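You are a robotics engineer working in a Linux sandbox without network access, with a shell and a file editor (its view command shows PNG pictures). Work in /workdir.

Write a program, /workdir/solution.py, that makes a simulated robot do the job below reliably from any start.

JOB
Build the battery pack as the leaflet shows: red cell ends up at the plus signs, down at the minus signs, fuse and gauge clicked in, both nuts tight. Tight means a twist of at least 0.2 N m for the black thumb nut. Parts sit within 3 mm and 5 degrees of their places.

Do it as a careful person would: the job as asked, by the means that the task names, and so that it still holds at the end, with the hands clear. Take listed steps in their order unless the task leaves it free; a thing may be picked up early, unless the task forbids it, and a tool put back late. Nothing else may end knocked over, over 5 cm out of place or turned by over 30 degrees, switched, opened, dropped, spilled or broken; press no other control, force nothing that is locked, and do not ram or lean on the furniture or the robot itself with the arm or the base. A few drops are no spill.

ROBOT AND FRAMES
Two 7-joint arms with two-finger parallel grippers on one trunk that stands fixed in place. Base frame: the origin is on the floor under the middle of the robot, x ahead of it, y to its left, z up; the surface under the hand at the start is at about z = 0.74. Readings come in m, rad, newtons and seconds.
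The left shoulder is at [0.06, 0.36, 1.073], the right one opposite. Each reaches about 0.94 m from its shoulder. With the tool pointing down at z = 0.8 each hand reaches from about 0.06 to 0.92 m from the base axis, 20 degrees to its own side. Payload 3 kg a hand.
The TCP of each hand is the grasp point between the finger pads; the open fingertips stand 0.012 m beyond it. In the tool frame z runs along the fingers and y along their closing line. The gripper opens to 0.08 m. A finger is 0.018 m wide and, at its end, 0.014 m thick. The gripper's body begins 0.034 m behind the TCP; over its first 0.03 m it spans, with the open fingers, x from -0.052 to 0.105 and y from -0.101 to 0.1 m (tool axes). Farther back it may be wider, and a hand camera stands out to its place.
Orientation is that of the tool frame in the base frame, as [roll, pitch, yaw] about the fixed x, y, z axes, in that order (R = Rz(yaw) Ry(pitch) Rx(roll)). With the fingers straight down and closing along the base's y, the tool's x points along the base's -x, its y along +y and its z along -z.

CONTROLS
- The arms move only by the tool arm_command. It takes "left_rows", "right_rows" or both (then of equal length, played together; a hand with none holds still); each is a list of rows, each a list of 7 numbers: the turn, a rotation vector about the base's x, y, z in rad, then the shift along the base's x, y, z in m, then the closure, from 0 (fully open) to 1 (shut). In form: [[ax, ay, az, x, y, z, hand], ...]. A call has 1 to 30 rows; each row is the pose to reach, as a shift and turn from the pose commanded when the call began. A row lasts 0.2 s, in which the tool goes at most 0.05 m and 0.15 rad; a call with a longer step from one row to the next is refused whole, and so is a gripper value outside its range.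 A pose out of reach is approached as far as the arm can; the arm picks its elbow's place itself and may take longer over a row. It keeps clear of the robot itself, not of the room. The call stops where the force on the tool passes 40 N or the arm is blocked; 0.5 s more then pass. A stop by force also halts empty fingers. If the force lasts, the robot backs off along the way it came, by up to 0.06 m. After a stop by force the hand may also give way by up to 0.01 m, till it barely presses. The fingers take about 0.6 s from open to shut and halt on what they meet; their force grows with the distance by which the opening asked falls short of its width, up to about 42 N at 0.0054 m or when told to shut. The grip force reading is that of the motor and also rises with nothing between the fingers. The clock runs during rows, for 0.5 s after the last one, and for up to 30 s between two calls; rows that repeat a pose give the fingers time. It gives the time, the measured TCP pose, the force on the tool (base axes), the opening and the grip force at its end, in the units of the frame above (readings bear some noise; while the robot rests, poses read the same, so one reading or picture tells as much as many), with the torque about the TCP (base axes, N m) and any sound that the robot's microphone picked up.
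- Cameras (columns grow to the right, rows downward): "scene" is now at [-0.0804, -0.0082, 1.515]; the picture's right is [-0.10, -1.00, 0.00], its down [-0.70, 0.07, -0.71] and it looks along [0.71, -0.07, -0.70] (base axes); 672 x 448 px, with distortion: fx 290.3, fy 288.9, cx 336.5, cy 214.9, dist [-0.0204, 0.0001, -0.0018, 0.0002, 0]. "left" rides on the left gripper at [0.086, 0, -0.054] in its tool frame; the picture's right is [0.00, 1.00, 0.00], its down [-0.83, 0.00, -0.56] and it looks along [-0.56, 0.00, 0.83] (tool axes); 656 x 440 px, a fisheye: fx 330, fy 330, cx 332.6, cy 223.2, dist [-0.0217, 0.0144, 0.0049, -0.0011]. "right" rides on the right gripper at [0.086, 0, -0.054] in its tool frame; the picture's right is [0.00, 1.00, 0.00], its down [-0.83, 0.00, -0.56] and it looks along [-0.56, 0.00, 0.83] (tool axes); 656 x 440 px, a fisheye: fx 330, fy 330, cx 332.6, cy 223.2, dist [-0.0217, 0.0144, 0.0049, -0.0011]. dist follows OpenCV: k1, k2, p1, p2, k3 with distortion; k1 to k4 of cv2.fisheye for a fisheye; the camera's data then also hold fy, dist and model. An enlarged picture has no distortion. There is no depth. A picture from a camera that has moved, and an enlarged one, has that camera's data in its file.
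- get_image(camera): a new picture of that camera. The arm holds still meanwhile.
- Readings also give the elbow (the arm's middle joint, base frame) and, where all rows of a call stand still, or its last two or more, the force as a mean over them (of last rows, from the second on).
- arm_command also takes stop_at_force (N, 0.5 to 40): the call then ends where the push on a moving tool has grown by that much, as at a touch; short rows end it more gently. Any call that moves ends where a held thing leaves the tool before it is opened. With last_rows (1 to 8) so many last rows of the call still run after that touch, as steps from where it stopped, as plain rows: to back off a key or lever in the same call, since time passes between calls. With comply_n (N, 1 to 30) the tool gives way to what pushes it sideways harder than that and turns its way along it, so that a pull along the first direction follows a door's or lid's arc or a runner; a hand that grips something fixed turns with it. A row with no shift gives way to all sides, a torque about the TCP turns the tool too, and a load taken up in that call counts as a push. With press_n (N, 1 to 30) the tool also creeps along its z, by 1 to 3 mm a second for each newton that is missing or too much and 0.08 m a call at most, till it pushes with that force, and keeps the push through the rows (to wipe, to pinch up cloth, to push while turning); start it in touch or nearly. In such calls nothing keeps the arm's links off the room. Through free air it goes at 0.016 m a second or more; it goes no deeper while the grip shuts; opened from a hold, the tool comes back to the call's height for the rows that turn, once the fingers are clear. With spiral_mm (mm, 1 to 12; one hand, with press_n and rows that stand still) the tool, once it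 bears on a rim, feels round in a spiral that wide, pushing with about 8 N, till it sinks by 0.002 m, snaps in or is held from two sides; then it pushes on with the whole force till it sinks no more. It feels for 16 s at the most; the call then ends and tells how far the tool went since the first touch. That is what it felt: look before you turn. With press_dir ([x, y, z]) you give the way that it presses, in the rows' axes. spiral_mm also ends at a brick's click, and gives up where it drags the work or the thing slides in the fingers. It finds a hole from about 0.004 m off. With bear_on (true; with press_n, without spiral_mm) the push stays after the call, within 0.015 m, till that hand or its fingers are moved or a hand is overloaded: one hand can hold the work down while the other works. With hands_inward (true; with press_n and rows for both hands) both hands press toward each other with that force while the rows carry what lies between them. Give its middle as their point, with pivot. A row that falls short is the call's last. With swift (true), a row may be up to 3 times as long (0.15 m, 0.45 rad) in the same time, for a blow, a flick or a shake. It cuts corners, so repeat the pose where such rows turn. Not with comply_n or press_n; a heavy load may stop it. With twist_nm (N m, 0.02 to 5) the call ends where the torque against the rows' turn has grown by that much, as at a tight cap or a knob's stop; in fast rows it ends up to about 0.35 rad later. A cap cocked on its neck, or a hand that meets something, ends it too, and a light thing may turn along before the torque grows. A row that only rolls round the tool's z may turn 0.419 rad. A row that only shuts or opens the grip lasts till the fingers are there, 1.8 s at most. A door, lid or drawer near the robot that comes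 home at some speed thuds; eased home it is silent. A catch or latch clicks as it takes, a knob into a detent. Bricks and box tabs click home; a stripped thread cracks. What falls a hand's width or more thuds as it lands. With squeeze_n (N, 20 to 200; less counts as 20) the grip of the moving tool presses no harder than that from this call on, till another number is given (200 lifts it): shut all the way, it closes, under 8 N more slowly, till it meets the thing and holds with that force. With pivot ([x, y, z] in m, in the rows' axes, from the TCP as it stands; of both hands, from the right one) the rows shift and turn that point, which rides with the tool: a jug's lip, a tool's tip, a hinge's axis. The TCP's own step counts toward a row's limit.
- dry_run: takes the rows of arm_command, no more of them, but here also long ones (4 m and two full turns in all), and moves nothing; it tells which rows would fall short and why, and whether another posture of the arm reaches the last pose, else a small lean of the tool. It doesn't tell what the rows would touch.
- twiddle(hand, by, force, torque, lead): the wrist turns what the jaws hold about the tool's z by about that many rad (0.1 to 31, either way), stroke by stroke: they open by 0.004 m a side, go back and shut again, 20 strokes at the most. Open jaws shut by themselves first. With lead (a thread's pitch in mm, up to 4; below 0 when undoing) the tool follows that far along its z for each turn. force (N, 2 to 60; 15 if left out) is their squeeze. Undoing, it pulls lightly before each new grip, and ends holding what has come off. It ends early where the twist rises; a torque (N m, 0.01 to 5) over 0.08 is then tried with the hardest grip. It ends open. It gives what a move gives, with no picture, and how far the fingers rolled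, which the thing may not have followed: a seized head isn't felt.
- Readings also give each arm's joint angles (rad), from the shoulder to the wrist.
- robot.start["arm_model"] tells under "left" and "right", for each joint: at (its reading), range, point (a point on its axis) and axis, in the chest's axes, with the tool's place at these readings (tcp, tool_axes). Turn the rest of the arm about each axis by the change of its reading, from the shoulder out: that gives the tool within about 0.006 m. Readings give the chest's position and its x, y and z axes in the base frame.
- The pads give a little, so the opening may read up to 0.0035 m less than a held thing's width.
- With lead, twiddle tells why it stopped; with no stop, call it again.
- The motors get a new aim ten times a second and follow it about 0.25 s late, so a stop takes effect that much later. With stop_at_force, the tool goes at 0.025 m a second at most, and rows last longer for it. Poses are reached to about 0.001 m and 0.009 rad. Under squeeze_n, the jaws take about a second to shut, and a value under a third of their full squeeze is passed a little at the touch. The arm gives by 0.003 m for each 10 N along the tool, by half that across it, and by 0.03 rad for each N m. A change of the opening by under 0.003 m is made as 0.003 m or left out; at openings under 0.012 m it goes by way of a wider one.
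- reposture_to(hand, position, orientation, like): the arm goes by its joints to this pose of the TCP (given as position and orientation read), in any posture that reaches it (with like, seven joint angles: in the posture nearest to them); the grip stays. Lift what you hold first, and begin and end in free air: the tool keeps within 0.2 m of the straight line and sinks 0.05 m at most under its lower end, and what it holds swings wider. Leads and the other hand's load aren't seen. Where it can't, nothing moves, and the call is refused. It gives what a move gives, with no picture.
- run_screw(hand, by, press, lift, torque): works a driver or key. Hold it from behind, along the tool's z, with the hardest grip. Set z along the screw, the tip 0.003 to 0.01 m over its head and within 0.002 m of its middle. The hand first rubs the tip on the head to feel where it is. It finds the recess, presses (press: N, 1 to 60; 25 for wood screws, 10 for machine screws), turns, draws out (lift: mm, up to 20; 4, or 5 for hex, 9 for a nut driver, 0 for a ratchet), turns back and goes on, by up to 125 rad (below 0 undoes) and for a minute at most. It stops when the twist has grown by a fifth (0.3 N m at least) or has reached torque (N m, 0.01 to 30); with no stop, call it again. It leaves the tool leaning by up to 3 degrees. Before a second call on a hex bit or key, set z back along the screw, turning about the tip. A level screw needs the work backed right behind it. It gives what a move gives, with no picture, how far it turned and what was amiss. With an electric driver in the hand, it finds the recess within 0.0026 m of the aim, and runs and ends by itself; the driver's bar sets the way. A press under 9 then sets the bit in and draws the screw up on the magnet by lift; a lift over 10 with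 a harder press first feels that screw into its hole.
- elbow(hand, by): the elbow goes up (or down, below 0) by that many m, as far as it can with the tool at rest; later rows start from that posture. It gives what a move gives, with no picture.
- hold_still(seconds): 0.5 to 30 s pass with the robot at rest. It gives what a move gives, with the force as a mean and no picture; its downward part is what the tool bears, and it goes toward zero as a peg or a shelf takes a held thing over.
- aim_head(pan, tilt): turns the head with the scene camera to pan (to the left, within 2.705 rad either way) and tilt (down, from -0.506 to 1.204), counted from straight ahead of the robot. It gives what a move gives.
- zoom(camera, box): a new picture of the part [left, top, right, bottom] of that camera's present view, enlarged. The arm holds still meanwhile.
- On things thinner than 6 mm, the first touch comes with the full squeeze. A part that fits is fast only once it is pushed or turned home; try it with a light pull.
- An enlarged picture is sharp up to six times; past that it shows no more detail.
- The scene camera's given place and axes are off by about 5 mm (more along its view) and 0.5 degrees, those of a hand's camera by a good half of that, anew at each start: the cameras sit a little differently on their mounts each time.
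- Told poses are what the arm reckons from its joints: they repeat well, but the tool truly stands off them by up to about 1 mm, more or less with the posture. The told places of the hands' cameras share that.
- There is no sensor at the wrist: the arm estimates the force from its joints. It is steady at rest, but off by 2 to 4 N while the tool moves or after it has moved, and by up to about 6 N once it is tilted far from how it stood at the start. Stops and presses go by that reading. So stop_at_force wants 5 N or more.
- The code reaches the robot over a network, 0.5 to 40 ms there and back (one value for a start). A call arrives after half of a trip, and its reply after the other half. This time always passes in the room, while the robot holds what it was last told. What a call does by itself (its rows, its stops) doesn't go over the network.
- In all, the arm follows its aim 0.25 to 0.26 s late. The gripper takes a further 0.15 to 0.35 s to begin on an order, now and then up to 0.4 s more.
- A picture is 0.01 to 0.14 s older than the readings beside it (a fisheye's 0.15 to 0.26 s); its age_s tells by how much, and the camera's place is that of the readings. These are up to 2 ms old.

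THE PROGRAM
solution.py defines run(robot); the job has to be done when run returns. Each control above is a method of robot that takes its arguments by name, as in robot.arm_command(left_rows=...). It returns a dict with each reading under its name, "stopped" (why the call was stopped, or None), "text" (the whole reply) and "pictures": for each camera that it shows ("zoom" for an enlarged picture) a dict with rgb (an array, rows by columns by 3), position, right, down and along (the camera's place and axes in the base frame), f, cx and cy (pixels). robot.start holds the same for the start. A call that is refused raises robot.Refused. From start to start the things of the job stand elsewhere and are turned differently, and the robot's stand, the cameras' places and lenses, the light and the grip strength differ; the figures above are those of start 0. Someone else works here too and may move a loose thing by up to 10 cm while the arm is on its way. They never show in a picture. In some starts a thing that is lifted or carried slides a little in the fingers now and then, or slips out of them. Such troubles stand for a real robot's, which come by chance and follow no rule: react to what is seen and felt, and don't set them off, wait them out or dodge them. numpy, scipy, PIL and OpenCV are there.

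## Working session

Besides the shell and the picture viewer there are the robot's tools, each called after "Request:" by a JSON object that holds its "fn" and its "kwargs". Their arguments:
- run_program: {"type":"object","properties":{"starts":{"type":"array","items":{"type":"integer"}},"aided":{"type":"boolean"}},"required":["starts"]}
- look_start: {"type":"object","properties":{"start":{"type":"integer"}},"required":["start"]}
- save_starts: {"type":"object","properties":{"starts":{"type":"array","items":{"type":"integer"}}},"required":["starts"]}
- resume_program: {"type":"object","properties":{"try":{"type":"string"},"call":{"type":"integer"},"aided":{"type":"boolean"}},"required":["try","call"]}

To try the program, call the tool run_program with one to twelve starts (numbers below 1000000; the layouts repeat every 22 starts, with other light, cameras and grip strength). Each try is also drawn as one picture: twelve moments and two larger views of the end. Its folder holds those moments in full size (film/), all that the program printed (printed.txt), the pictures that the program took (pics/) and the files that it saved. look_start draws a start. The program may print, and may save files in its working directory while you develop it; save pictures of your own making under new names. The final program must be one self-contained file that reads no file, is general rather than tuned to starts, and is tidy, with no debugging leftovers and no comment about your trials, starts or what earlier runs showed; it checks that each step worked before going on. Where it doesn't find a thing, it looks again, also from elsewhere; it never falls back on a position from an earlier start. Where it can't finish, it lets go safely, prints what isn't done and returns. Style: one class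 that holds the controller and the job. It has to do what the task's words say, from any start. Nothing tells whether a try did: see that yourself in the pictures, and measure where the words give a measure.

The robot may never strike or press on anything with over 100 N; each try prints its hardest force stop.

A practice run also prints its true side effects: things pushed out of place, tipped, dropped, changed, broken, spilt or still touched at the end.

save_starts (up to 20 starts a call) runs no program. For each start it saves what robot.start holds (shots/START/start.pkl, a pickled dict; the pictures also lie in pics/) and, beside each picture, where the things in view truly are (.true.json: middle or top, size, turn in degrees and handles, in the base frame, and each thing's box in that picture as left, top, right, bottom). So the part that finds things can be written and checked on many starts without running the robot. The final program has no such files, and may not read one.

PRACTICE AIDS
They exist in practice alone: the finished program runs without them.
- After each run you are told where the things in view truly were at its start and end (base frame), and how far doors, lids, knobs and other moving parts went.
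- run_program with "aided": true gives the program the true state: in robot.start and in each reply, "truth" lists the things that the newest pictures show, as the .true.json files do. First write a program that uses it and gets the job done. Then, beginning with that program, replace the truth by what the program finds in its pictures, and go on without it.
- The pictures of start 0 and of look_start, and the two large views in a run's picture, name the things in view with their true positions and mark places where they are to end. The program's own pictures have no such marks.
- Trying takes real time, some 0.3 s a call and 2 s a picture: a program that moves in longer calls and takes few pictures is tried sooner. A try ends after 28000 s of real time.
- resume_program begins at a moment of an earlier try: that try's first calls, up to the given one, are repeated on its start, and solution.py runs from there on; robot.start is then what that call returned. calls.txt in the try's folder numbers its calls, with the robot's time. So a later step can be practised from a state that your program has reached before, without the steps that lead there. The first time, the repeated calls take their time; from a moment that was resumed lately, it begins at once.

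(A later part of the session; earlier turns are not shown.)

```bash
cd /workdir && cat src/d_vision.py src/e_survey.py
```

```text
    # ------------------------------------------------------------ fitting models to pictures

    @staticmethod
    def pixels(view, points):
        local = carry(inverse(view["pose"]), points)
        return local[..., :2] / np.maximum(local[..., 2:], 1e-3) * view["f"] + view["centre"]

    @staticmethod
    def crossings(planes, eye, points):
        """Where the rays from the eye (0) through the points (1) enter and leave a convex solid."""
        slope = (points - eye) @ planes[:, :3].T
        reach = -(planes[:, :3] @ eye + planes[:, 3] + 0.06 * MM) / np.where(abs(slope) < 1e-12, 1e-12, slope)
        return (np.where(slope <= -1e-12, reach, -np.inf).max(1),
                np.where(slope > -1e-12, reach, np.inf).min(1))

    def outline(self, model, place, view, others=(), least=0.0):
        """The model's edge samples that the view shows, with their pixels, normals and colour mixes.

        Details narrower than least, or than a few pixels, are left out."""
        eye = carry(inverse(place), view["pose"][:3, 3])
        scale = view["f"] / np.linalg.norm(eye)
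        sight = unit(eye - model["point"])
        one, two = (sight * model["face1"]).sum(1), (sight * model["face2"]).sum(1)
        on_rim = (one * two <= 0) & (model["rim"] >= 0)
        mix = np.where(on_rim, model["rim"], np.where(np.minimum(one, two) > 0.2, model["crease"], -1))
        index = np.flatnonzero((mix >= 0) & (model["girth"] > max(least, 3 / scale)))
        points, mix, shown = model["point"][index], mix[index], np.ones(len(index), bool)
        for planes in model["planes"]:
            enter, leave = self.crossings(planes, eye, points)
            shown &= (enter >= leave) | (enter >= 1) | (leave <= 0)
            mix[(enter < leave) & (enter >= 1) & on_rim[index]] = ANY
        world, own = carry(place, points), shown.copy()
        for other, where in [*others, *view["screens"]]:
            back = inverse(where)
            for planes in other["planes"]:
                enter, leave = self.crossings(planes, carry(back, view["pose"][:3, 3]), carry(back, world))
                shown &= (enter >= leave) | (enter >= 0.99) | (leave <= 0)
        pixel = self.pixels(view, world)
        along = self.pixels(view, carry(place, points + MM * model["tangent"][index])) - pixel
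        outward = self.pixels(view, carry(place, points + 0.1 * MM * unit(model["out"][index]))) - pixel
        normal = unit(along[:, ::-1] * [1, -1])
        normal *= np.sign((normal * outward).sum(1))[:, None]
        shown &= ((pixel > 3) & (pixel < np.array(view["log"].shape[1::-1]) - 4)).all(1)
        weight = model["weight"][index] * np.minimum(1, np.linalg.norm(along, axis=1) / (scale * MM)) ** 2
        return dict(point=points[shown], pixel=pixel[shown], normal=normal[shown], mix=mix[shown],
                    weight=weight[shown], scale=scale, seen=weight[shown].sum() / (weight[own].sum() + 1e-9))

    @staticmethod
    def seek_edges(view, line, reach):
        """Adds to each sample the three best edges within reach pixels along its normal."""
        steps = np.arange(-int(reach) - 3, int(reach) + 4)
        along = line["normal"][:, ::-1] * [1, -1]
        profile = 0
        for aside in (-1.5, 0, 1.5):
            at = ((line["pixel"] + aside * along)[:, None] + steps[:, None] * line["normal"][:, None])
            at = at.astype(np.float32)
            profile = profile + cv2.remap(view["log"], at[..., 0], at[..., 1], cv2.INTER_LINEAR,
                                          borderMode=cv2.BORDER_REPLICATE) / 3
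        fall = -ndimage.gaussian_filter1d(profile, 1.0, axis=1, order=1, mode="nearest")
        plain = np.linalg.norm(ndimage.gaussian_filter1d(np.exp(profile), 1.0, axis=1, order=1, mode="nearest"),
                               axis=2)
        strength = np.where((line["mix"] == ANY)[:, None], 0.6 * np.linalg.norm(fall, axis=2),
                            np.einsum("nsc,nc->ns", fall, MIXES[line["mix"]]))
        peak = np.zeros_like(strength)
        peak[:, 2:-2] = np.where((strength >= ndimage.maximum_filter1d(strength, 3, axis=1))
                                 & (strength > 0.02), strength, 0)[:, 2:-2]
        rows = np.arange(len(peak))[:, None]
        best = np.argsort(-peak, axis=1)[:, :3]
        value = peak[rows, best]
        best = np.clip(best, 2, len(steps) - 3)
        best += np.argmax([plain[rows, best + k] for k in (-1, 0, 1)], axis=0) - 1
        before, here, after = (plain[rows, best + k] for k in (-1, 0, 1))
        offset = np.clip(0.5 * (after - before) / np.maximum(2 * here - before - after, 1e-6), -1, 1)
        line["found"] = np.where(value > 0.25 * value[:, :1], steps[best] + offset, np.inf)
        line["trust"] = np.minimum(1, value / 0.06)

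    def adjust(self, scene, spread, reaches, start=None):
        """Finds the numbers for which the (model, place, view, others) of scene(numbers) match their pictures.

        spread tells how far each number may be from zero, reaches how far edges are sought in each round.
        Returns the numbers and the share of the expected edges that was found."""
        numbers = np.zeros(len(spread)) if start is None else np.array(start, float)
        share = 0.0
        for reach in reaches:
            lines = [self.outline(*sight, least=0.7 * reach) for sight in scene(numbers)]
            used = [k for k, line in enumerate(lines) if len(line["point"]) > 3]
            if not used:
                return numbers, 0.0
            for k, sight in enumerate(scene(numbers)):
                if k in used:
                    self.seek_edges(sight[2], lines[k], max(2.5, reach * lines[k]["scale"]))
            found, trust, weight = (np.concatenate([lines[k][name] for k in used])
                                    for name in ("found", "trust", "weight"))
            scale = np.concatenate([np.full(len(lines[k]["point"]), lines[k]["scale"]) for k in used])

            def offsets(values):
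                sights = scene(values)
                return np.concatenate([((self.pixels(sights[k][2], carry(sights[k][1], lines[k]["point"]))
                                         - lines[k]["pixel"]) * lines[k]["normal"]).sum(1) for k in used])

            origin = numbers
            slopes = np.stack([offsets(origin + 1e-5 * axis) / 1e-5 for axis in np.eye(len(spread))], 1)
            rows = np.arange(len(found))
            for tightness in (1.2, 1.0, 0.8, 0.6, 0.5):
                limit = np.maximum(1.6, tightness * reach * scale)
                misses = np.clip(found - (slopes @ (numbers - origin))[:, None], -1e3, 1e3)
                votes = trust * np.maximum(0, 1 - (misses / limit[:, None]) ** 2) ** 2
                choice = votes.argmax(1)
                miss, vote = misses[rows, choice], votes[rows, choice]
                weighted = slopes.T * (vote * weight / (0.6 * limit) ** 2)
                numbers = numbers + np.linalg.solve(weighted @ slopes + np.diag(1 / np.square(spread)),
                                                    weighted @ miss - numbers / np.square(spread))
            share = (vote * weight).sum() / weight.sum()
        return numbers, share

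    def fit(self, model, place, views, others=(), spread=(8, 8, 2, 3, 3, 10), reach=3, about=None, finest=0.3):
        """Refines a model's place from pictures; spread is in mm and degrees, reach in mm.

        Returns the place with the share of the model's edges that was found."""
        reaches = [r * MM for r in (6, 4, 3, 2, 1.4, 1, 0.6, 0.4, 0.3) if finest <= r <= reach]
        change, share = self.adjust(
            lambda values: [(model, nudged(place, values, about), view, others) for view in views],
            spreads(spread), reaches)
        return nudged(place, change, about), share

    def search(self, model, rest, view, spots, yaws, blur, others=()):
        """Scores a model at each spot by the picture's edges; returns the scores and the best place at each."""
        scale = view["f"] / np.linalg.norm(spots.mean(0) - view["pose"][:3, 3])
        sigma = max(0.8, blur * scale)
        smooth = cv2.GaussianBlur(view["log"], (0, 0), sigma)
        slopes = np.stack([cv2.Sobel(smooth, cv2.CV_32F, *axis) for axis in ((1, 0), (0, 1))], 2) * sigma / 8
        size = np.array(smooth.shape[1::-1])
        scores, places = np.zeros(len(spots)), pose(spots)
        tiles = np.unique((spots[:, :2] - spots[:, :2].min(0)) // 0.07, axis=0, return_inverse=True)[1].ravel()
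        for tile in range(tiles.max() + 1):
            index = np.flatnonzero(tiles == tile)
            middle = spots[index].mean(0)
            for turned in spun(yaws) @ rest:
                line = self.outline(model, shifted(turned, middle), view, others, 2 * blur)
                if line["weight"].sum() < 6:
                    continue
                total = np.cumsum(line["weight"])
                some = np.searchsorted(total, np.linspace(0, total[-1], 91)[:-1] + 1e-6)
                pixel = self.pixels(view, spots[index, None] + carry(turned, line["point"][some]))
                column, row = np.clip(pixel + 0.5, 0, size - 1).astype(int).transpose(2, 0, 1)
                fall = -np.einsum("snkc,nk->snc", slopes[row, column], line["normal"][some])
                strength = np.where(line["mix"][some] == ANY, 0.4 * np.linalg.norm(fall, axis=2),
                                    np.einsum("snc,nc->sn", fall, MIXES[line["mix"][some]]))
                score = np.tanh(strength / 0.12).mean(1)
                better = score > scores[index]
                scores[index[better]] = score[better]
                places[index[better], :3, :3] = turned[:3, :3]
        return scores, places

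    # ------------------------------------------------------------ finding the kit

    def spot(self, x, y, z=0.0):
        """A frame at this place, given in mm in the holder's frame."""
        return self.holder @ pose(np.multiply((x, y, z), MM))

    def lay_out(self):
        """Sets the things that stay in place by the holder's place, and maps their heights."""
        self.scenery = [(self.models[name], self.holder) for name in ("holder", "stands")]
        self.scenery += [(self.models["foam"], self.spot(*at)) for at in FOAMS]
        self.floor = np.full(self.CELLS, self.holder[2, 3] - 8 * MM, np.float32)
        self.raise_relief(self.floor, self.models["mat"], self.holder)
        self.ground = self.floor.copy()
        for model, place in self.scenery + [self.leaflet]:
            self.raise_relief(self.ground, model, place)

    def find_holder(self):
        self.ground = np.full(self.CELLS, MAT_TOP + 0.12, np.float32)
        model = self.models["holder"]
        for hand, x, y in (("right", 0.75, -0.05), ("left", 0.75, 0.15), ("right", 0.75, -0.3), ("right", 0.55, 0)):
            self.travel(hand, pose((x - 0.19, y, 1.05), DOWN), 0.08)
            view = self.snap(hand, np.array([x, y, MAT_TOP]), 0.3)
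            grid = np.mgrid[x - 0.18:x + 0.18:0.003, y - 0.24:y + 0.24:0.003, MAT_TOP:1].reshape(3, -1).T
            scores, places = self.search(model, pose(), view, grid, [-90], 2 * MM)
            place, share = self.fit(model, places[scores.argmax()], [view], spread=(8, 8, 5, 0.5, 0.5, 5), reach=6)
            if share > 0.55:
                self.holder = place
                self.leaflet = (shape([(np.vstack([oblong(600, 200, 0, (0, 250)), oblong(600, 150, 320, (0, 275))]),
                                        ANY, None)], spacing=50), shifted(place, -8 * MM * Z))
                return self.lay_out()
        raise RuntimeError("the holder was not found")

    def calibrate(self, hand):
        """Finds how the hand's camera truly sits, from pictures of the holder all round."""
        model, centre, seen = self.models["holder"], pose(0.05 * Z), []
        for sight in [(1, 0, -0.8), (0.3, 1, -1), (0, 0, -1), (0.3, -1, -1)][::-self.SIDES[hand]]:
            view = self.look_from(hand, self.spot(0, 0, 45)[:3, 3], 0.1, 0.24, sight)
            if view:
                place, _ = self.fit(model, self.holder, [view], spread=(8, 8, 8, 1, 1, 2), reach=6)
                place, share = self.fit(model, place, [view], spread=(4, 4, 4, 1, 1, 1), reach=4)
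                if share > 0.6:
                    seen.append((view["told"], inverse(view["pose"]) @ place @ centre))
        if len(seen) < 2:
            raise RuntimeError(f"the {hand} camera does not show the holder")
        square = shifted(spun(-90), (*self.holder[:2, 3], MAT_TOP))

        def misses(values):
            back, skew = inverse(nudged(square, values[:6]) @ centre), nudged(pose(), values[6:])
            errors = [back @ told @ skew @ found for told, found in seen]
            return np.concatenate([np.append(error[:3, 3] / (0.3 * MM), turn_of(error) / (0.1 * DEG)) for error in errors]
                                  + [values / spreads((10, 10, 0.5, 0.05, 0.05, 0.1, 2.5, 2.5, 2.5, 0.3, 0.3, 0.3))])

        values = least_squares(misses, np.zeros(12), loss="soft_l1", f_scale=2, x_scale=MM).x
        self.holder, self.skew[hand] = nudged(square, values[:6]), nudged(pose(), values[6:])
        self.lay_out()

    def find_leaflet(self, views):
        """Finds the card that stands behind the mat, so that the hands can keep off it."""
        model, best = self.models["leaflet"], 0.5
        spots = carry(self.holder, np.mgrid[-150:150:4, 140:260:4, -6:-5].reshape(3, -1).T * MM)
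        for view in views:
            scores, places = self.search(model, spun(-90), view, spots, np.arange(-14, 15, 2), 3 * MM)
            place, share = self.fit(model, places[scores.argmax()], views, spread=(8, 8, 1, 1, 1, 3), reach=6)
            if share > best:
                best, self.leaflet = share, (model, place)
        self.lay_out()

    def colour_at(self, view, points):
        pixel = self.pixels(view, points).reshape(-1, 1, 2).astype(np.float32)
        return cv2.remap(view["log"], pixel, None, cv2.INTER_LINEAR, borderValue=(np.nan,) * 3).reshape(-1, 3)

    def tinted(self, view, colour):
        """The picture's pixels that have a colour (mix, least value, share), judged against the mat's."""
        colours = self.colour_at(view, carry(self.holder, np.mgrid[-370:370:6, -180:130:6, 0:1].reshape(3, -1).T * MM))
        colours = colours[np.isfinite(colours[:, 0])]
        if len(colours) > 1000 or view["hand"] not in self.mat_colour:
            self.mat_colour[view["hand"]] = np.median(colours, 0)
        return np.float32((view["log"] - self.mat_colour[view["hand"]]) @ np.float32(colour[0]) > colour[1])

    def footprint(self, view, items):
        """The picture's pixels that these (model, place) cover."""
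        mask = np.zeros(view["log"].shape[:2], np.uint8)
        for model, place in items:
            for corners in model["corners"]:
                points = carry(place, corners)
                if carry(inverse(view["pose"]), points)[:, 2].min() > 0.01:
                    cv2.fillConvexPoly(mask, cv2.convexHull(self.pixels(view, points).round().astype(np.int32)), 1)
        return mask

    def around(self, point, but=None, reach=0.17):
        """The (model, place) of the things near a point."""
        items = self.scenery + [(self.models[part["kind"]], part["place"]) for part in self.parts if part is not but]
        return [item for item in items if np.linalg.norm(item[1][:2, 3] - point[:2]) < reach]

    def guesses(self, kind, view, but=None):
        """Places at which a picture may show a part of this kind."""
        model, facts, guesses = self.models[kind], self.kinds[kind], []
        known = [(self.models[part["kind"]], part["place"]) for part in self.parts if part is not but]
        colour = facts["colours"][0]
        mask = self.tinted(view, colour) * (1 - self.footprint(view, view["screens"] + known + self.scenery[:1]))
        step = 4 * MM if facts["radius"] > 0.05 else 2 * MM
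        eye = view["pose"][:3, 3]
        grid = np.mgrid[eye[0] - 0.4:eye[0] + 0.4:step, eye[1] - 0.4:eye[1] + 0.4:step, 0:1].reshape(3, -1).T
        grid = grid[(carry(inverse(self.holder), grid)[:, 1] > -0.23) & (self.height(self.ground, grid) < MAT_TOP + 0.03)]
        grid[:, 2] = self.height(self.floor, grid)
        for rest in facts["rests"]:
            if kind == "cell":
                guesses += [self.spot(*at, 32.5) @ rest for at in FOAMS]
            extent = carry(rest, model["extent"])
            spots, width = grid - extent[:, 2].min() * Z, np.ptp(extent, axis=0)[:2].min()
            dense = cv2.blur(mask, (int(width * view["f"] / (eye[2] - MAT_TOP)) + 1,) * 2)
            pixel = self.pixels(view, spots + carry(rest, facts["middle"])[2] * Z)
            spots = spots[ndimage.map_coordinates(dense, pixel.T[::-1], order=0) > colour[2]]
            if not len(spots):
                continue
            arc = 360 / facts["turns"] if abs(rest[2, 2]) > 0.5 else 360
            yaws = [0] if arc < 20 else np.arange(0, arc, min(12, 1.5 * step / facts["radius"] / DEG))
            scores, places = self.search(model, rest, view, spots, yaws, 0.6 * step, known)
            for _ in range(facts["count"] + 2):
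                if scores.max() < 0.25:
                    break
                place = places[scores.argmax()]
                guesses.append(place)
                if kind in ("hood", "board"):
                    guesses.append(place @ spun(180))
                scores[np.linalg.norm(spots - place[:3, 3], axis=1) < 0.6 * width] = 0
        return [guess for guess in guesses if abs(self.pixels(view, guess[:3, 3]) / mask.shape[::-1] - 0.5).max() < 0.55]

    def examine(self, kind, place, views, but=None, reach=4):
        """Fits a part that is at rest to the pictures; returns its place and how well it matches."""
        model, facts = self.models[kind], self.kinds[kind]
        others = self.around(place[:3, 3], but)
        rise, tilt = (0.05, 0.05) if facts["radius"] < 0.05 and len(views) == 1 else (3, 6)
        yaw = 0.01 if kind == "cell" and abs(place[2, 2]) > 0.9 else 8
        place, share = self.fit(model, place, views, others, (6, 6, rise, tilt, tilt, yaw), reach,
                                finest=0.6 if kind == "nut" else 0.3)
        top = carry(place, model["extent"])[:, 2].max()
        taller = [(other, where) for other, where in others if carry(where, other["extent"])[:, 2].max() > top]
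        inside = [self.footprint(view, [(model, place)]) * (1 - self.footprint(view, taller + view["screens"]))
                  for view in views]
        fill = min(sum((self.tinted(view, colour) * mask).sum() for view, mask in zip(views, inside)) / colour[2]
                   for colour in facts["colours"]) / (1 + sum(mask.sum() for mask in inside))
        seen = max(self.outline(model, place, view, others)["seen"] for view in views)
        if seen < 0.3 or kind == "cell" and not self.right_way_round(place, views[0]):
            return place, 0.0
        return place, share * min(1, fill) * min(1, 0.5 + 0.7 * seen)

    def right_way_round(self, place, view):
        """Whether the end of a cell that faces the camera is red just if it should be."""
        end = np.sign(carry(inverse(place), view["pose"][:3, 3])[2])
        colours = self.colour_at(view, carry(place, circle(11.4, 32.2 * end) * MM))
        return abs(place[2, 2]) < 0.9 or (np.median(colours @ MIXES[RED]) > 0.25) == (end > 0)

    def clashes(self, kind, place, but=None):
        """Whether a part at this place would lie inside another thing."""
        points = carry(place, np.vstack([self.kinds[kind]["skin"], self.kinds[kind]["middle"]]))
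        for model, where in self.around(place[:3, 3], but):
            local = carry(inverse(where), points)
            if model is not self.models["foam"] and any(
                    ((local @ planes[:, :3].T + planes[:, 3]).max(1) < -3 * MM).any() for planes in model["planes"]):
                return True
        return any(part["kind"] == kind and np.linalg.norm(part["place"][:3, 3] - place[:3, 3]) < 0.015
                   for part in self.parts if part is not but)

    def missing(self):
        return [kind for kind, facts in self.kinds.items()
                if sum(part["kind"] == kind for part in self.parts) < facts["count"]]

    def middle(self, kind, place):
        return carry(place, self.kinds[kind]["middle"])

    def look(self, point, radius, distance, sight):
        """A picture of a point by the hand on its side, or else by the other."""
        for hand in sorted(self.SIDES, key=lambda hand: -self.SIDES[hand] * point[1]):
            view = None if self.held[hand] else self.look_from(hand, point, radius, distance, sight)
            if view:
                return view
        return None

    def study(self, kind, place, but=None):
        """Looks closely from two sides; returns how the part lies there and how well that matches."""
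        facts, middle = self.kinds[kind], self.middle(kind, place)
        views = [self.look(middle, facts["radius"] + 0.02, 0.2, (0.45, side, -1)) for side in (0.55, -0.55)]
        views = [view for view in views if view]
        if not views:
            return place, 0.0
        guesses = [place] + [guess for view in views for guess in self.guesses(kind, view, but)]
        best = max((self.examine(kind, guess, views, but) for guess in guesses), key=lambda finding: finding[1])
        if kind == "gauge":
            body = best[0] @ pose(6.5 * MM * Z)
            guesses = [nudged(best[0], np.append(0 * X, X * roll * DEG), body) @ half
                       for roll in (0, 90, 180, 270) for half in spun([0, 180])]
            best = max([best] + [self.examine(kind, guess, views, but, 2) for guess in guesses],
                       key=lambda finding: finding[1])
        return best

    def scan(self, views):
        """Adds the missing parts that these pictures show; small and doubtful ones get a closer look."""
        findings = {kind: [] for kind in self.missing()}
        for kind, found in findings.items():
            for view in sorted(views, key=lambda view: -self.tinted(view, self.kinds[kind]["colours"][0]).sum()):
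                if kind in self.missing():
                    reach = 6 if self.kinds[kind]["radius"] > 0.05 else 3
                    found += [self.examine(kind, guess, [view], reach=reach) for guess in self.guesses(kind, view)]
                    found.sort(key=lambda finding: -finding[1])
                    self.admit(kind, found, 0.8)
            self.admit(kind, found, 0.57)
        for kind, found in findings.items():
            tried = []
            for place, match in found:
                middle = self.middle(kind, place)
                if match > 0.2 and len(tried) < 3 and kind in self.missing() and not self.clashes(kind, place) \
                        and all(np.linalg.norm(middle - other) > 0.02 for other in tried):
                    tried.append(middle)
                    self.admit(kind, [self.study(kind, place)], 0.45, studied=True)

    def admit(self, kind, findings, least, studied=False):
        for place, match in findings if studied or kind not in ("fuse", "gauge") else []:
            if match > least and kind in self.missing() and not self.clashes(kind, place):
                self.parts.append(dict(kind=kind, place=place, built=False, match=match, failed=[]))

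    def survey(self):
        self.find_holder()
        views = []
        for hand, columns in (("right", (120, 380)), ("left", (-100, -310))):
            self.calibrate(hand)
            for column, y in ((0, 80), (1, 80), (1, -95), (0, -95)):
                views.append(self.look_from(hand, self.spot(columns[column], y, 10)[:3, 3], 0.18, 0.32, (0.3, 0, -1)))
        self.find_leaflet([view for view in views[::4] if view])
        self.scan([view for view in views if view])
        self.seek(self.holder[:3, 3])

    def seek(self, point):
        """Looks for what is missing from ever other places, beginning over this point."""
        stations = [self.spot(x, y)[:3, 3] for x in range(-420, 500, 180) for y in (110, -30, -170)]
        stations.sort(key=lambda station: np.linalg.norm(station - point))
        looks = [(point, (0.3, side, -1)) for side in (0, 0.6, -0.6)]
        for point, sight in looks + [(station, (0.1, side, -1)) for side in (0, 0.5) for station in stations]:
            if self.missing():
                self.scan([view for view in [self.look(point, 0.15, 0.28, sight)] if view])
```

```bash
cd /workdir && cat src/f_plan.py src/g_handle.py src/i_job.py
```

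```text
    # ------------------------------------------------------------ planning hops

    def handling(self, kind, grips, places, relief, rise=0.05):
        """What it costs to hold a part at each place, and the tool's pose there, by hand, place and grip."""
        tools = places[:, None, None] @ self.kinds[kind]["spins"] @ grips["frames"][:, None]
        cost = np.full((2,) + tools.shape[:3], np.inf)
        down = tools[..., 2, 2] < -0.55
        for side, hand in enumerate(self.SIDES):
            cost[side][down] = np.maximum(*(self.strain(hand, shifted(tools[down], up * Z)) for up in (0, rise)))
        some = np.isfinite(cost).any(0)
        openings = np.broadcast_to(grips["widths"][:, None] + PLAY, some.shape)
        cost[:, some] += self.crowding(relief, tools[some], openings[some])
        place, grip = np.indices(tools.shape[:2])
        return cost.min(-1), tools[place, grip, cost.argmin(-1)]

    def taking(self, part, grips, relief):
        """Like handling, where the part lies; what has failed before costs more."""
        cost, tools = self.handling(part["kind"], grips, part["place"][None], relief)
        for tool in part["failed"]:
            cost += 2 * np.exp(-np.linalg.norm(tools - tool, axis=(-2, -1)) / 0.3)
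        return cost + grips["costs"], tools

    def stages(self, kind, relief):
        """Free places on the mat, and in its foam blocks, where a part can be set down to be taken anew."""
        facts = self.kinds[kind]
        turns = self.holder @ spun(np.arange(0, 360 / facts["turns"], 30))
        level = np.uint8(abs(relief[0] - self.holder[2, 3]) < 1.5 * MM)
        spots = carry(self.holder, np.mgrid[-360:361:10, -170:121:10, 0:1].reshape(3, -1).T * MM)
        room = self.height(cv2.distanceTransform(level, cv2.DIST_L2, 5), spots) * MM
        score = np.minimum(room, facts["radius"] + 0.04) - 0.12 * np.linalg.norm(spots[:, :2] - (0.62, 0), axis=1)
        chosen = []
        for _ in range(8):
            chosen.append(spots[score.argmax()])
            score[np.linalg.norm(spots - chosen[-1], axis=1) < 0.06] = -1
        places = np.concatenate([
            pose(np.array(chosen)[:, None] - carry(rest, self.models[kind]["extent"])[:, 2].min() * Z,
                 (turns @ rest)[:, :3, :3]).reshape(-1, 4, 4) for rest in facts.get("stands", facts["rests"])])
        on_mat = (self.height(self.floor, carry(places, facts["skin"])) > self.holder[2, 3] - 2 * MM).all(1)
        places = places[on_mat & (self.gap(relief[14], places, facts["skin"]) > -1.5 * MM)]
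        empty = [at for at in FOAMS if self.height(relief[14], self.spot(*at)[:3, 3]) < self.holder[2, 3] + 0.024]
        nests = [pose(self.spot(*at, z)[:3, 3], turned[:3, :3]) @ rest
                 for (z, rest), at, turned in product(facts.get("nests", ()), empty, turns)]
        return np.concatenate([places, np.reshape(nests, (-1, 4, 4))]), np.arange(len(places) + len(nests)) >= len(places)

    def plan(self, part, goals, penalties=0.0, aside=None):
        """The best next hop of a part on its way to one of the goals; None if there is no way.

        With aside, which tells the places that may be used, the hop ends on a stage in any case."""
        kind, facts, relief = part["kind"], self.kinds[part["kind"]], self.relief([part])
        grips = facts["firm"]
        first, takes = self.taking(part, grips, relief)
        rough = "rough" in facts and first.min() > 2 * HOP
        ends, puts = self.handling(kind, grips, goals, relief, 0.07)
        ends += np.reshape(penalties, (-1, 1))
        purposes = ["goal"] * len(goals)
        if aside or (first + ends).min() > HOP:
            stages, nests = self.stages(kind, relief)
            stops, rests = self.handling(kind, grips, stages, relief)
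            onward = np.full((len(stages), 1), np.inf)
            for _ in range(3):
                ending = np.concatenate([ends, stops + onward], 1).min(1, keepdims=True)
                onward = HOP + (stops + grips["costs"] + ending).min((0, 2))[:, None]
            if aside:
                onward = np.where(aside(stages)[:, None], np.minimum(onward, 30), np.inf)
            if rough:
                grips, onward[nests] = facts["rough"], np.inf
                first, takes = self.taking(part, grips, relief)
                stops, rests = self.handling(kind, grips, stages, relief)
            direct = not (aside or rough)
            purposes = purposes * direct + ["nest" if nest else "stage" for nest in nests]
            ends = np.concatenate([ends] * direct + [stops + onward], 1)
            puts = np.concatenate([puts] * direct + [rests], 1)
        total = first + ends
        if not np.isfinite(total).any():
            return None
        side, place, grip = np.unravel_index(total.argmin(), total.shape)
        return dict(part=part, hand=list(self.SIDES)[side], width=grips["widths"][grip], rough=rough, cost=total.min(),
                    take=takes[side, 0, grip], put=puts[side, place, grip], purpose=purposes[place])

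    # ------------------------------------------------------------ taking and placing

    def lower(self, hand, goal, step=2.5 * MM, force=7):
        """Moves gently to a pose unless something is touched; returns how far above it the tool is then."""
        self.glide(hand, goal, step, stop_at_force=force)
        return self.tool(hand)[2, 3] - goal[2, 3]

    def press(self, hand, force, rows=3, **options):
        self.play(hand, [self.aim[hand]] * rows, press_n=force, press_dir=[0, 0, -1], **options)
        self.aim[hand] = shifted(self.aim[hand], -0.3 * MM * force * Z)

    def rise(self, hand, height):
        self.glide(hand, shifted(self.aim[hand], height * Z), 0.015, rest=2)
        self.settle(hand)

    def apart(self, kind, one, other):
        """How far two places of a part are from each other, in m and degrees, its symmetry aside."""
        turned = one @ self.kinds[kind]["spins"]
        angle = np.linalg.norm(turn_of(turned[:, :3, :3] @ other[:3, :3].T), axis=1).min()
        if kind == "cell":
            angle = np.arccos(np.clip(one[:3, 2] @ other[:3, 2], -1, 1))
        return np.linalg.norm(self.middle(kind, one) - self.middle(kind, other)), angle / DEG

    def forget(self, part):
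        """Strikes out a part that is not where it was thought to be, and looks for it."""
        self.parts = [other for other in self.parts if other is not part]
        self.seek(self.middle(part["kind"], part["place"]) * [1, 1, 0] + MAT_TOP * Z)

    def take(self, hop):
        """Looks at the part from just above and grips it; returns whether it is in the hand."""
        part, hand = hop["part"], hop["hand"]
        kind, opening = part["kind"], hop["width"] + PLAY
        grip = inverse(part["place"]) @ hop["take"]
        height = max(0.035, 0.014 - self.gap(self.relief()[5], hop["take"], self.finger_points(opening)))
        self.travel(hand, shifted(hop["take"], height * Z), opening)
        view = self.snap(hand, self.middle(kind, part["place"]), self.kinds[kind]["radius"] + 0.012)
        place, match = self.examine(kind, part["place"], [view], part)
        if match < 0.4:
            self.forget(part)
            return False
        moved, turned = self.apart(kind, place, part["place"])
        part["place"] = place
        if moved > 5 * MM or turned > 6:
            return False
        tool = place @ grip
        self.glide(hand, shifted(tool, height * Z))
        feel = 1.5 * MM * (kind == "fuse")
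        self.lower(hand, shifted(tool, 4 * MM * Z), 4 * MM)
        short = self.lower(hand, shifted(tool, -feel * Z), MM, 5)
        if short < 3.5 * MM + feel:
            if feel:
                self.glide(hand, shifted(self.tool(hand), 0.7 * MM * Z))
            offset = inverse(tool) @ self.tool(hand)
            self.set_jaws(hand, 0)
            if hop["width"] * (0.4 if hop["rough"] else 1) - 4.5 * MM < self.opening(hand) < hop["width"] + 2 * MM:
                self.held[hand] = (part, grip @ pose(offset[:3, 3] * [1, 0, 1], turn(turn_of(offset) * Y)))
                return True
            self.set_jaws(hand, opening)
        part["failed"].append(hop["take"])
        self.rise(hand, height)
        return False

    def check_grip(self, hand, view, rough=False):
        """Measures how the part sits between the fingers; returns whether it is there."""
        part, grip = self.held[hand]
        model, tool = self.models[part["kind"]], view["tool"]
        others = self.around(tool[:3, 3], part)
        spread = (4, 2, 4, 10, 10, 15) if rough else (3, 1, 3, 1, 5, 1)
        best = (None, 0.0)
        for slide, pitch in product((0, 5, 10), (0, 12, -12, 25, -25)):
            if best[1] < 0.55:
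                guess = nudged(tool @ inverse(grip), spreads((0, 0, slide, 0, pitch, 0)), tool)
                best = max(best, self.fit(model, guess, [view], others, spread, 3, tool), key=lambda found: found[1])
        if best[1] > 0.35:
            self.held[hand] = (part, inverse(best[0]) @ tool)
        return best[1] > 0.35

    def hover(self, hand, place, aside=0.0):
        """Takes the held part to just above all that stands round a place, and returns a picture of both."""
        part, grip = self.held[hand]
        facts, relief = self.kinds[part["kind"]], self.relief([part])
        height = max(0.0, -self.gap(relief[14], place, facts["skin"])) + 0.009
        over = shifted(place, height * Z - aside * self.holder[:3, 1])
        self.travel(hand, over @ grip)
        if self.opening(hand) < 2 * MM:
            return None, height
        middle = (self.middle(part["kind"], over) + place[:3, 3]) / 2
        return self.snap(hand, middle, facts["radius"] + 0.02 + height / 3), height

    def drift(self, hand, view, support, near):
        """The small motion that takes a support (model, place) to where the picture shows it."""
        part, grip = self.held[hand]
        others = [item for item in self.around(near, part) if item[0] is not support[0]]
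        others.append((self.models[part["kind"]], view["tool"] @ inverse(grip)))
        place, share = self.fit(*support, [view], others, (1.5, 1.5, 1, 0.2, 0.2, 0.4), 3, pose(near))
        return place @ inverse(support[1]) if share > 0.35 else pose()

    def touch(self, point, hands):
        """Sets the shut fingertips on a point from above; returns the hand and how far above the point they are."""
        yaw, pitch = (grid.ravel() for grid in np.meshgrid(np.arange(-180, 180, 15) * DEG, np.arange(-32, 33, 4) * DEG))
        tools = pose(axes=turn(np.outer(yaw, Z)) @ turn(np.outer(pitch, Y)) @ DOWN)
        tips = carry(tools, np.array([[-6.5, 0, 12], [6.5, 0, 12]]) * MM)
        tools = shifted(tools, point - np.where((abs(pitch) < 0.05)[:, None], tips.mean(1), tips[
            np.arange(len(tips)), tips[..., 2].argmin(1)]))
        cost = self.crowding(self.relief(), shifted(tools, 3 * MM * Z), np.zeros(len(tools))) + (pitch / 0.3) ** 2
        costs = np.array([cost + self.strain(hand, tools) for hand in hands])
        side, best = np.unravel_index(costs.argmin(), costs.shape)
        if not np.isfinite(costs.min()):
            raise RuntimeError("no finger reaches there")
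        self.travel(hands[side], shifted(tools[best], 0.02 * Z), 0.0)
        return hands[side], self.lower(hands[side], shifted(tools[best], -8 * MM * Z), 1.5 * MM, 5) - 8 * MM

    def let_go(self, hand, width):
        part, grip = self.held[hand]
        part["place"], self.held[hand] = self.tool(hand) @ inverse(grip), None
        self.set_jaws(hand, width + PLAY)

    def lose(self, hand):
        part = self.held[hand][0]
        self.let_go(hand, 0.04)
        self.forget(part)

    def put(self, hop, place, support):
        """Lowers the held part to a place on or in its support; returns whether it got there."""
        hand, kind = hop["hand"], hop["part"]["kind"]
        big, fine = self.kinds[kind]["radius"] > 0.05, kind in ("fuse", "gauge")
        for _ in range(4):
            view, height = self.hover(hand, place, 0.055 * (big and hop["purpose"] == "goal"))
            if view is None or not self.check_grip(hand, view, hop["rough"]):
                self.lose(hand)
                return False
            true = self.drift(hand, view, support, place[:3, 3]) @ place if support else place
            if hop["rough"]:
                true = shifted(view["tool"] @ inverse(self.held[hand][1]), -height * Z)
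            tool = true @ self.held[hand][1]
            self.glide(hand, shifted(tool, height * Z), 0.02, rest=1)
            self.settle(hand)
            if hop["purpose"] == "stage":
                self.lower(hand, shifted(tool, -4 * MM * Z), 1.5 * MM, 5)
                return True
            for _ in range(3):
                if self.lower(hand, tool, 1.2 * MM if fine else 2.5 * MM) < 2 * MM:
                    return True
                before = self.tool(hand)
                self.press(hand, 8, spiral_mm=3)
                if self.tool(hand)[2, 3] < tool[2, 3] + 2 * MM:
                    return True
                if before[2, 3] - self.tool(hand)[2, 3] < 3 * MM:
                    break
                tool[:2, 3] = self.tool(hand)[:2, 3]
        return False

    # ------------------------------------------------------------ the job

    def steps(self):
        """The leaflet's steps as (name, kind, seats)."""
        centre = [(0, 0)]
        steps = [("cells with the red end up", "cell", PLUS_SLOTS, pose()),
                 ("cells with the red end down", "cell", MINUS_SLOTS, FLIPPED),
                 ("frame", "frame", centre, pose()), ("link plates", "link", PEGS, pose()),
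                 ("board", "board", centre, pose()), ("fuse", "fuse", [FUSE_SOCKET], pose()),
                 ("gauge", "gauge", [GAUGE_SOCKET], pose()), ("hood", "hood", centre, pose()),
                 ("thumb nuts", "nut", POSTS, pose())]
        return [(name, kind, [self.spot(*at, SEATS[kind]) @ stand for at in places]) for name, kind, places, stand in steps]

    def loose(self, kind, seat):
        return [part for part in self.parts if part["kind"] == kind and not part["built"]
                and (kind != "cell" or part["place"][2, 2] * seat[2, 2] > -0.5)]

    def vacant(self, kind, seats):
        return [seat for seat in seats if not any(
            part["built"] and part["kind"] == kind and np.linalg.norm(part["place"][:2, 3] - seat[:2, 3]) < 0.008
            for part in self.parts)]

    def next_hop(self, kind, seats):
        """The best hop that brings a loose part of this kind nearer to one of the seats."""
        lifts = np.array(self.kinds[kind].get("lifts", [0])) * MM
        goals = np.array([shifted(seat, lift * Z) for seat in seats for lift in lifts])
        hops = [self.plan(part, goals, np.tile(lifts - lifts[0], len(seats)) / 0.01) for part in self.loose(kind, seats[0])]
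        return min(filter(None, hops), key=lambda hop: hop["cost"], default=None)

    def support(self, hop, place):
        """The (model, place) of what a part is put into."""
        if hop["purpose"] == "nest":
            return min(self.scenery[2:], key=lambda foam: np.linalg.norm(foam[1][:3, 3] - place[:3, 3]))
        if hop["purpose"] == "stage":
            return None
        under = dict(link="frame", fuse="board", gauge="board").get(hop["part"]["kind"])
        return (self.models[under], self.spot(0, 0, SEATS[under])) if under else self.scenery[0]

    def perform(self, hop, seats=()):
        """Carries out a hop and looks at how the part has come to lie."""
        part, hand = hop["part"], hop["hand"]
        kind = part["kind"]
        place = hop["put"] @ inverse(hop["take"]) @ part["place"]
        if not self.take(hop) or not self.put(hop, place, self.support(hop, place)):
            if self.held[hand]:
                raise RuntimeError(f"the {kind} does not go in")
            return
        seat = min(seats, key=lambda seat: np.linalg.norm(seat[:3, 3] - place[:3, 3])) if hop["purpose"] == "goal" else None
        self.finish(hop, seat)

    def finish(self, hop, seat):
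        part, hand = hop["part"], hop["hand"]
        kind = part["kind"]
        self.let_go(hand, hop["width"])
        self.rise(hand, 0.045)
        if seat is not None:
            part["place"][2, 3] = seat[2, 3]
        view = self.snap(hand, self.middle(kind, part["place"]), self.kinds[kind]["radius"] + 0.012)
        place, match = self.fit(self.models[kind], part["place"], [view], self.around(part["place"][:3, 3], part),
                                (2, 2, 4, 3, 3, 0.01 if kind == "cell" else 3))
        if seat is not None:
            part["built"] = True
        if match > 0.35:
            part["place"] = place

    def build(self, steps):
        for name, kind, seats in steps:
            for _ in range(6 * len(seats)):
                if self.vacant(kind, seats):
                    hop = self.next_hop(kind, self.vacant(kind, seats))
                    if hop is None:
                        raise RuntimeError(f"no way to fit the {name}")
                    self.perform(hop, seats)
```

```bash
cd /workdir && cat dev_tail.py build.py ed.py lo.sh vf.py vp.py t2.py t3.py t4.py; ls runs
```

```text
import pickle, os, time, sys, traceback
np.set_printoptions(precision=1, suppress=True, linewidth=170)
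def lean_of(t): return int(round(np.linalg.norm(swing_and_yaw(t)[0]) / DEG))
class Dev(PackBuilder):
    count = 0
    KEEP = ('holder', 'skew', 'mount', 'parts', 'held', 'aim', 'closure', 'arrivals', 'leaflet', 'mat_colour', 'count', 'lens')
    def __init__(self, robot, state=None):
        self.out = open('log.txt', 'w'); self.fits = []; self.views = []; self.t0 = time.time(); self.quiet = 0
        if state:
            S = pickle.load(open(state, 'rb')); start = robot.start
            robot.start = dict(start, pictures=S['lens'])
        super().__init__(robot)
        if state:
            self.__dict__.update(S); self.lay_out()
    def save(self, why=''):
        pickle.dump({k: getattr(self, k) for k in self.KEEP}, open(f'state{self.count}.pkl', 'wb')); self.say('STATE', self.count, why)
    def say(self, *a, loud=False):
        t = ' '.join(f'{x:.2f}' if isinstance(x, (float, np.floating)) else str(x) for x in a)
        self.out.write(f"[{self.count} {self.now['time']:.0f}s] {t}\n"); self.out.flush()
        if loud: print(t)
    def loc(self, p):
        q = inverse(self.holder) @ p
        return f"{q[:3, 3] * 1e3} tilt {np.degrees(np.arccos(min(1, abs(q[2, 2])))):.1f} yaw {np.degrees(np.arctan2(q[1, 0], q[0, 0])):.1f}"
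    def call(self, control, **arguments):
        reply = super().call(control, **arguments)
        self.count += 1
        extra = {k: v for k, v in reply.items() if k not in ('text', 'pictures', 'truth', 'time', 'stopped') and not k.startswith(('left', 'right', 'chest', 'head')) and v}
        extra.pop('stop', 0); extra = {k: v for k, v in extra.items() if not k.startswith(('stop', 'the left tool', 'the right tool'))}
        if reply.get('stopped') and 'stop_at_force' not in arguments or extra: self.say('  reply:', str(reply.get('stopped')).split('): ')[-1].split(';')[0][:120], str(extra)[:300])
        self.last = reply
        return reply
    def view_of(self, hand, picture):
        v = super().view_of(hand, picture); v['number'] = self.count + 0; v['age'] = picture.get('age_s', 0); v['width'] = self.opening(hand)
        self.views.append({k: x for k, x in v.items() if k not in ('log', 'screens')})
        return v
    def fit(self, model, place, views, others=(), *a, **k):
        r = super().fit(model, place, views, others, *a, **k)
        if not self.quiet:
            name = lambda m: next((n for n, x in self.models.items() if x is m), None)
            self.fits.append(dict(view=[v['number'] for v in views], kind=name(model), start=place, place=r[0], share=r[1], others=[(name(m), p) for m, p in others if name(m)]))
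            d = r[0] @ inverse(place)
            self.say('    fit', name(model), 'v', *[v['number'] for v in views], r[1], 'moved', (r[0][:3, 3] - place[:3, 3]) * 1e3, turn_of(d) / DEG)
        return r
    def hush(name):
        def f(self, *a, **k):
            self.quiet += 1
            try: return getattr(PackBuilder, name)(self, *a, **k)
            finally: self.quiet -= 1
        return f
    scan, calibrate, find_leaflet, find_holder = map(hush, ('scan', 'calibrate', 'find_leaflet', 'find_holder'))
    def study(self, kind, place, *a):
        r = super().study(kind, place, *a); self.say('  study', kind, self.loc(r[0]), r[1]); return r
    def forget(self, part):
        self.say('FORGET', part['kind'], self.loc(part['place']), loud=True); super().forget(part)
        self.say('  now', self.parts[-1]['kind'], self.loc(self.parts[-1]['place']), 'missing', self.missing(), loud=True)
    def lower(self, hand, goal, *a, **k):
        r = super().lower(hand, goal, *a, **k)
        self.say('  lower', 'STOP' if self.last['stopped'] else '', 'short', r * 1e3, 'xy', (self.tool(hand) - goal)[:2, 3] * 1e3, 'F', np.array(self.now[hand + '_ft_force'])); return r
    def press(self, hand, force, *a, **k):
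        t = self.tool(hand); r = super().press(hand, force, *a, **k)
        self.say('  press', force, k, 'moved', (self.tool(hand) - t)[:3, 3] * 1e3, 'F', np.array(self.now[hand + '_ft_force'])); return r
    def set_jaws(self, hand, o):
        super().set_jaws(hand, o); self.say('  jaws', o * 1e3, '->', self.opening(hand) * 1e3)
    def perform(self, hop, *a):
        self.save()
        self.say('HOP', hop['part']['kind'], hop['hand'], hop['purpose'], 'rough' * int(hop['rough']), 'cost', hop['cost'], 'lean', lean_of(hop['take']), lean_of(hop['put']), 'from', self.loc(hop['part']['place']), 'real', int(time.time() - self.t0))
        r = super().perform(hop, *a)
        self.say('  ended', self.loc(hop['part']['place']), 'built' * hop['part']['built']); return r
    def dump(self):
        keep = {k: v for k, v in self.__dict__.items() if k in ('holder', 'skew', 'mount', 'parts', 'views', 'fits', 'held')}
        pickle.dump(keep, open('dump.pkl', 'wb'))
import sys,glob
s=''.join(open(f).read() for f in sorted(glob.glob('/workdir/src/[a-y]_*.py')))
if len(sys.argv)>1: s+=open('/workdir/dev_tail.py').read()+open('/workdir/'+sys.argv[1]).read()+''.join('\n'+a for a in sys.argv[2:])+'\n'
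else: s+=open('/workdir/src/z_run.py').read()
open('/workdir/solution.py','w').write(s)
def sub(f,a,b,n=1):
    f=f if '/' in f or '.' in f else __import__('glob').glob(f'/workdir/src/{f}_*.py')[0]
    s=open(f).read(); assert a in s,(f,a); open(f,'w').write(s.replace(a,b,n))
def cut(f,a,z,b):
    """replace from a up to (not including) z"""
    f=f if '/' in f or '.' in f else __import__('glob').glob(f'/workdir/src/{f}_*.py')[0]
    s=open(f).read(); i=s.index(a); j=s.index(z,i+1) if z else len(s); open(f,'w').write(s[:i]+b+s[j:])
#!/bin/bash
# lo.sh RUN from to : compact log
awk -v a=${2:-0} -v z=${3:-99999} '{n=substr($1,2)+0; if(n>=a && n<=z) print}' runs/*$1/log.txt | grep -v -e STATE -e 'joints allow' | sed 's/  */ /g; s/ [0-9]*s\]/]/' | cut -c1-${W:-170}
# vf.py RUN view[,view..] [cols size] : overlays of the fits made on those views
exec(open('off.py').read())
D=loadrun(sys.argv[1]);ims=[]
for n in map(int,sys.argv[2].split(',')):
    v=getview(D,n);best={}
    for f in D['fits']:
        if n in f['view'] and f['kind'] and (f['kind'] not in best or f['share']>best[f['kind']]['share']): best[f['kind']]=f
    items=[(k,f['place'],[(b.models[m],p) for m,p in f['others']]) for k,f in best.items()]
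    ims.append(overlay(v,items,2,crop=len(sys.argv)>5,text=f"{n} "+' '.join(f"{k} {f['share']:.2f}" for k,f in best.items())))
sheet(ims,'v/a.png',int(sys.argv[3]) if len(sys.argv)>3 else 3,int(sys.argv[4]) if len(sys.argv)>4 else 600)
# vp.py RUN n,n,.. cols size : raw pictures by view number (or 'lastK')
exec(open('off.py').read())
D=loadrun(sys.argv[1]);a=sys.argv[2]
N=[v['number'] for v in D['views']][-int(a[4:]):] if a.startswith('last') else list(map(int,a.split(',')))
ims=[]
for n in N:
    im=(255*(getview(D,n)['rgb']/255.)**.7).astype(np.uint8);cv2.putText(im,str(n),(5,40),0,1.3,(255,255,0),2);ims.append(im)
sheet(ims,'v/a.png',int(sys.argv[3]),int(sys.argv[4]))
def run(robot):
    b=Dev(robot)
    try:
        b.survey(); b.say('holder',b.holder[:3,3]*1e3,'missing',b.missing())
        b.build(b.steps()[:5])
    except Exception: traceback.print_exc()
    b.save('end'); b.dump(); b.say('real',time.time()-b.t0,loud=True)
def run(robot):
    b=Dev(robot,'/workdir/runs/009_start8/state210.pkl')
    try:
        S=b.steps()
        for k,top in((5,12.4),(6,13.1)):
            b.build(S[k:k+1])
            part=[p for p in b.parts if p['kind']==S[k][1]][0]
            b.save('push')
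            hand,h=b.touch(carry(part['place'],top*MM*Z),list(b.SIDES))
            for f in (8,15,25): b.press(hand,f)
            b.rise(hand,0.045); b.set_jaws(hand,0.04)
            v=b.snap(hand,part['place'][:3,3],0.03)
            part['place'],m=b.fit(b.models[S[k][1]],part['place'],[v],b.around(part['place'][:3,3],part),(2,2,4,3,3,3)); b.say(b.loc(part['place']))
        b.build(S[7:8])
    except Exception: traceback.print_exc()
    b.save('end'); b.dump(); b.say('real',time.time()-b.t0,loud=True)
def run(robot):
    b=Dev(robot,'/workdir/runs/010_start8/state224.pkl')
    try:
        name,kind,seats=b.steps()[5]
        hop=b.next_hop(kind,seats);hand=hop['hand'];part=hop['part']
        place=hop["put"] @ inverse(hop["take"]) @ part["place"];place[2,3]=seats[0][2,3]
        b.take(hop)
        view,h=b.hover(hand,place);b.check_grip(hand,view)
        true=b.drift(hand,view,b.support(hop,place),place[:3,3])@place
        grip=b.held[hand][1];tool=true@grip
        b.glide(hand,shifted(tool,9*MM*Z),0.005,rest=2);b.settle(hand)
        b.save('over')
        other='right'
        def side():
            b.snap(other,true[:3,3]+3*MM*Z,0.02)
        tools,cost=b.viewpoints(other,true[:3,3],0.30,b.relief())
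        cost+=6*np.linalg.norm(unit(true[:3,3]-b.eye(other,tools)[:,:3,3])-unit(np.array((0,1,-0.5))),axis=1)
        g=tools[cost.argmin()]
        b.play(other,b.route(other,g,b.relief(),0.08)+[g]*2);side()
        def tip():
            return (inverse(b.holder)@np.append(carry(b.tool(hand)@inverse(grip),-6.9*MM*Z)-true[:3,3],0))[:3]*1e3
        for dy in (0,-.4,.4,-.8,.8,-1.2,1.2,-1.6,1.6):
            t=shifted(tool,dy*MM*b.holder[:3,1])
            b.glide(hand,shifted(t,9*MM*Z),rest=1)
            b.glide(hand,shifted(t,2*MM*Z),0.7*MM,stop_at_force=5)
            b.say('peck',dy,tip(),'stop' if b.last['stopped'] else '','F',np.array(b.now[hand+'_ft_force']))
            if dy==0 or tip()[2]<-2: side()
            if tip()[2]<-2: break
            b.glide(hand,shifted(b.aim[hand],2.5*MM*Z))
        b.save('in')
    except Exception: traceback.print_exc()
    b.save('end'); b.dump(); b.say('real',time.time()-b.t0,loud=True)
002_start0
003_start0
004_start1
004_start2
004_start3
004_start4
005_start0
005_start10
005_start5
005_start6
005_start7
005_start8
005_start9
006_start0
007_start0
007_start4
008_start1
008_start10
008_start2
008_start3
008_start5
008_start6
008_start7
008_start8
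008_start9
009_start10
009_start8
010_start8
011_start8
```

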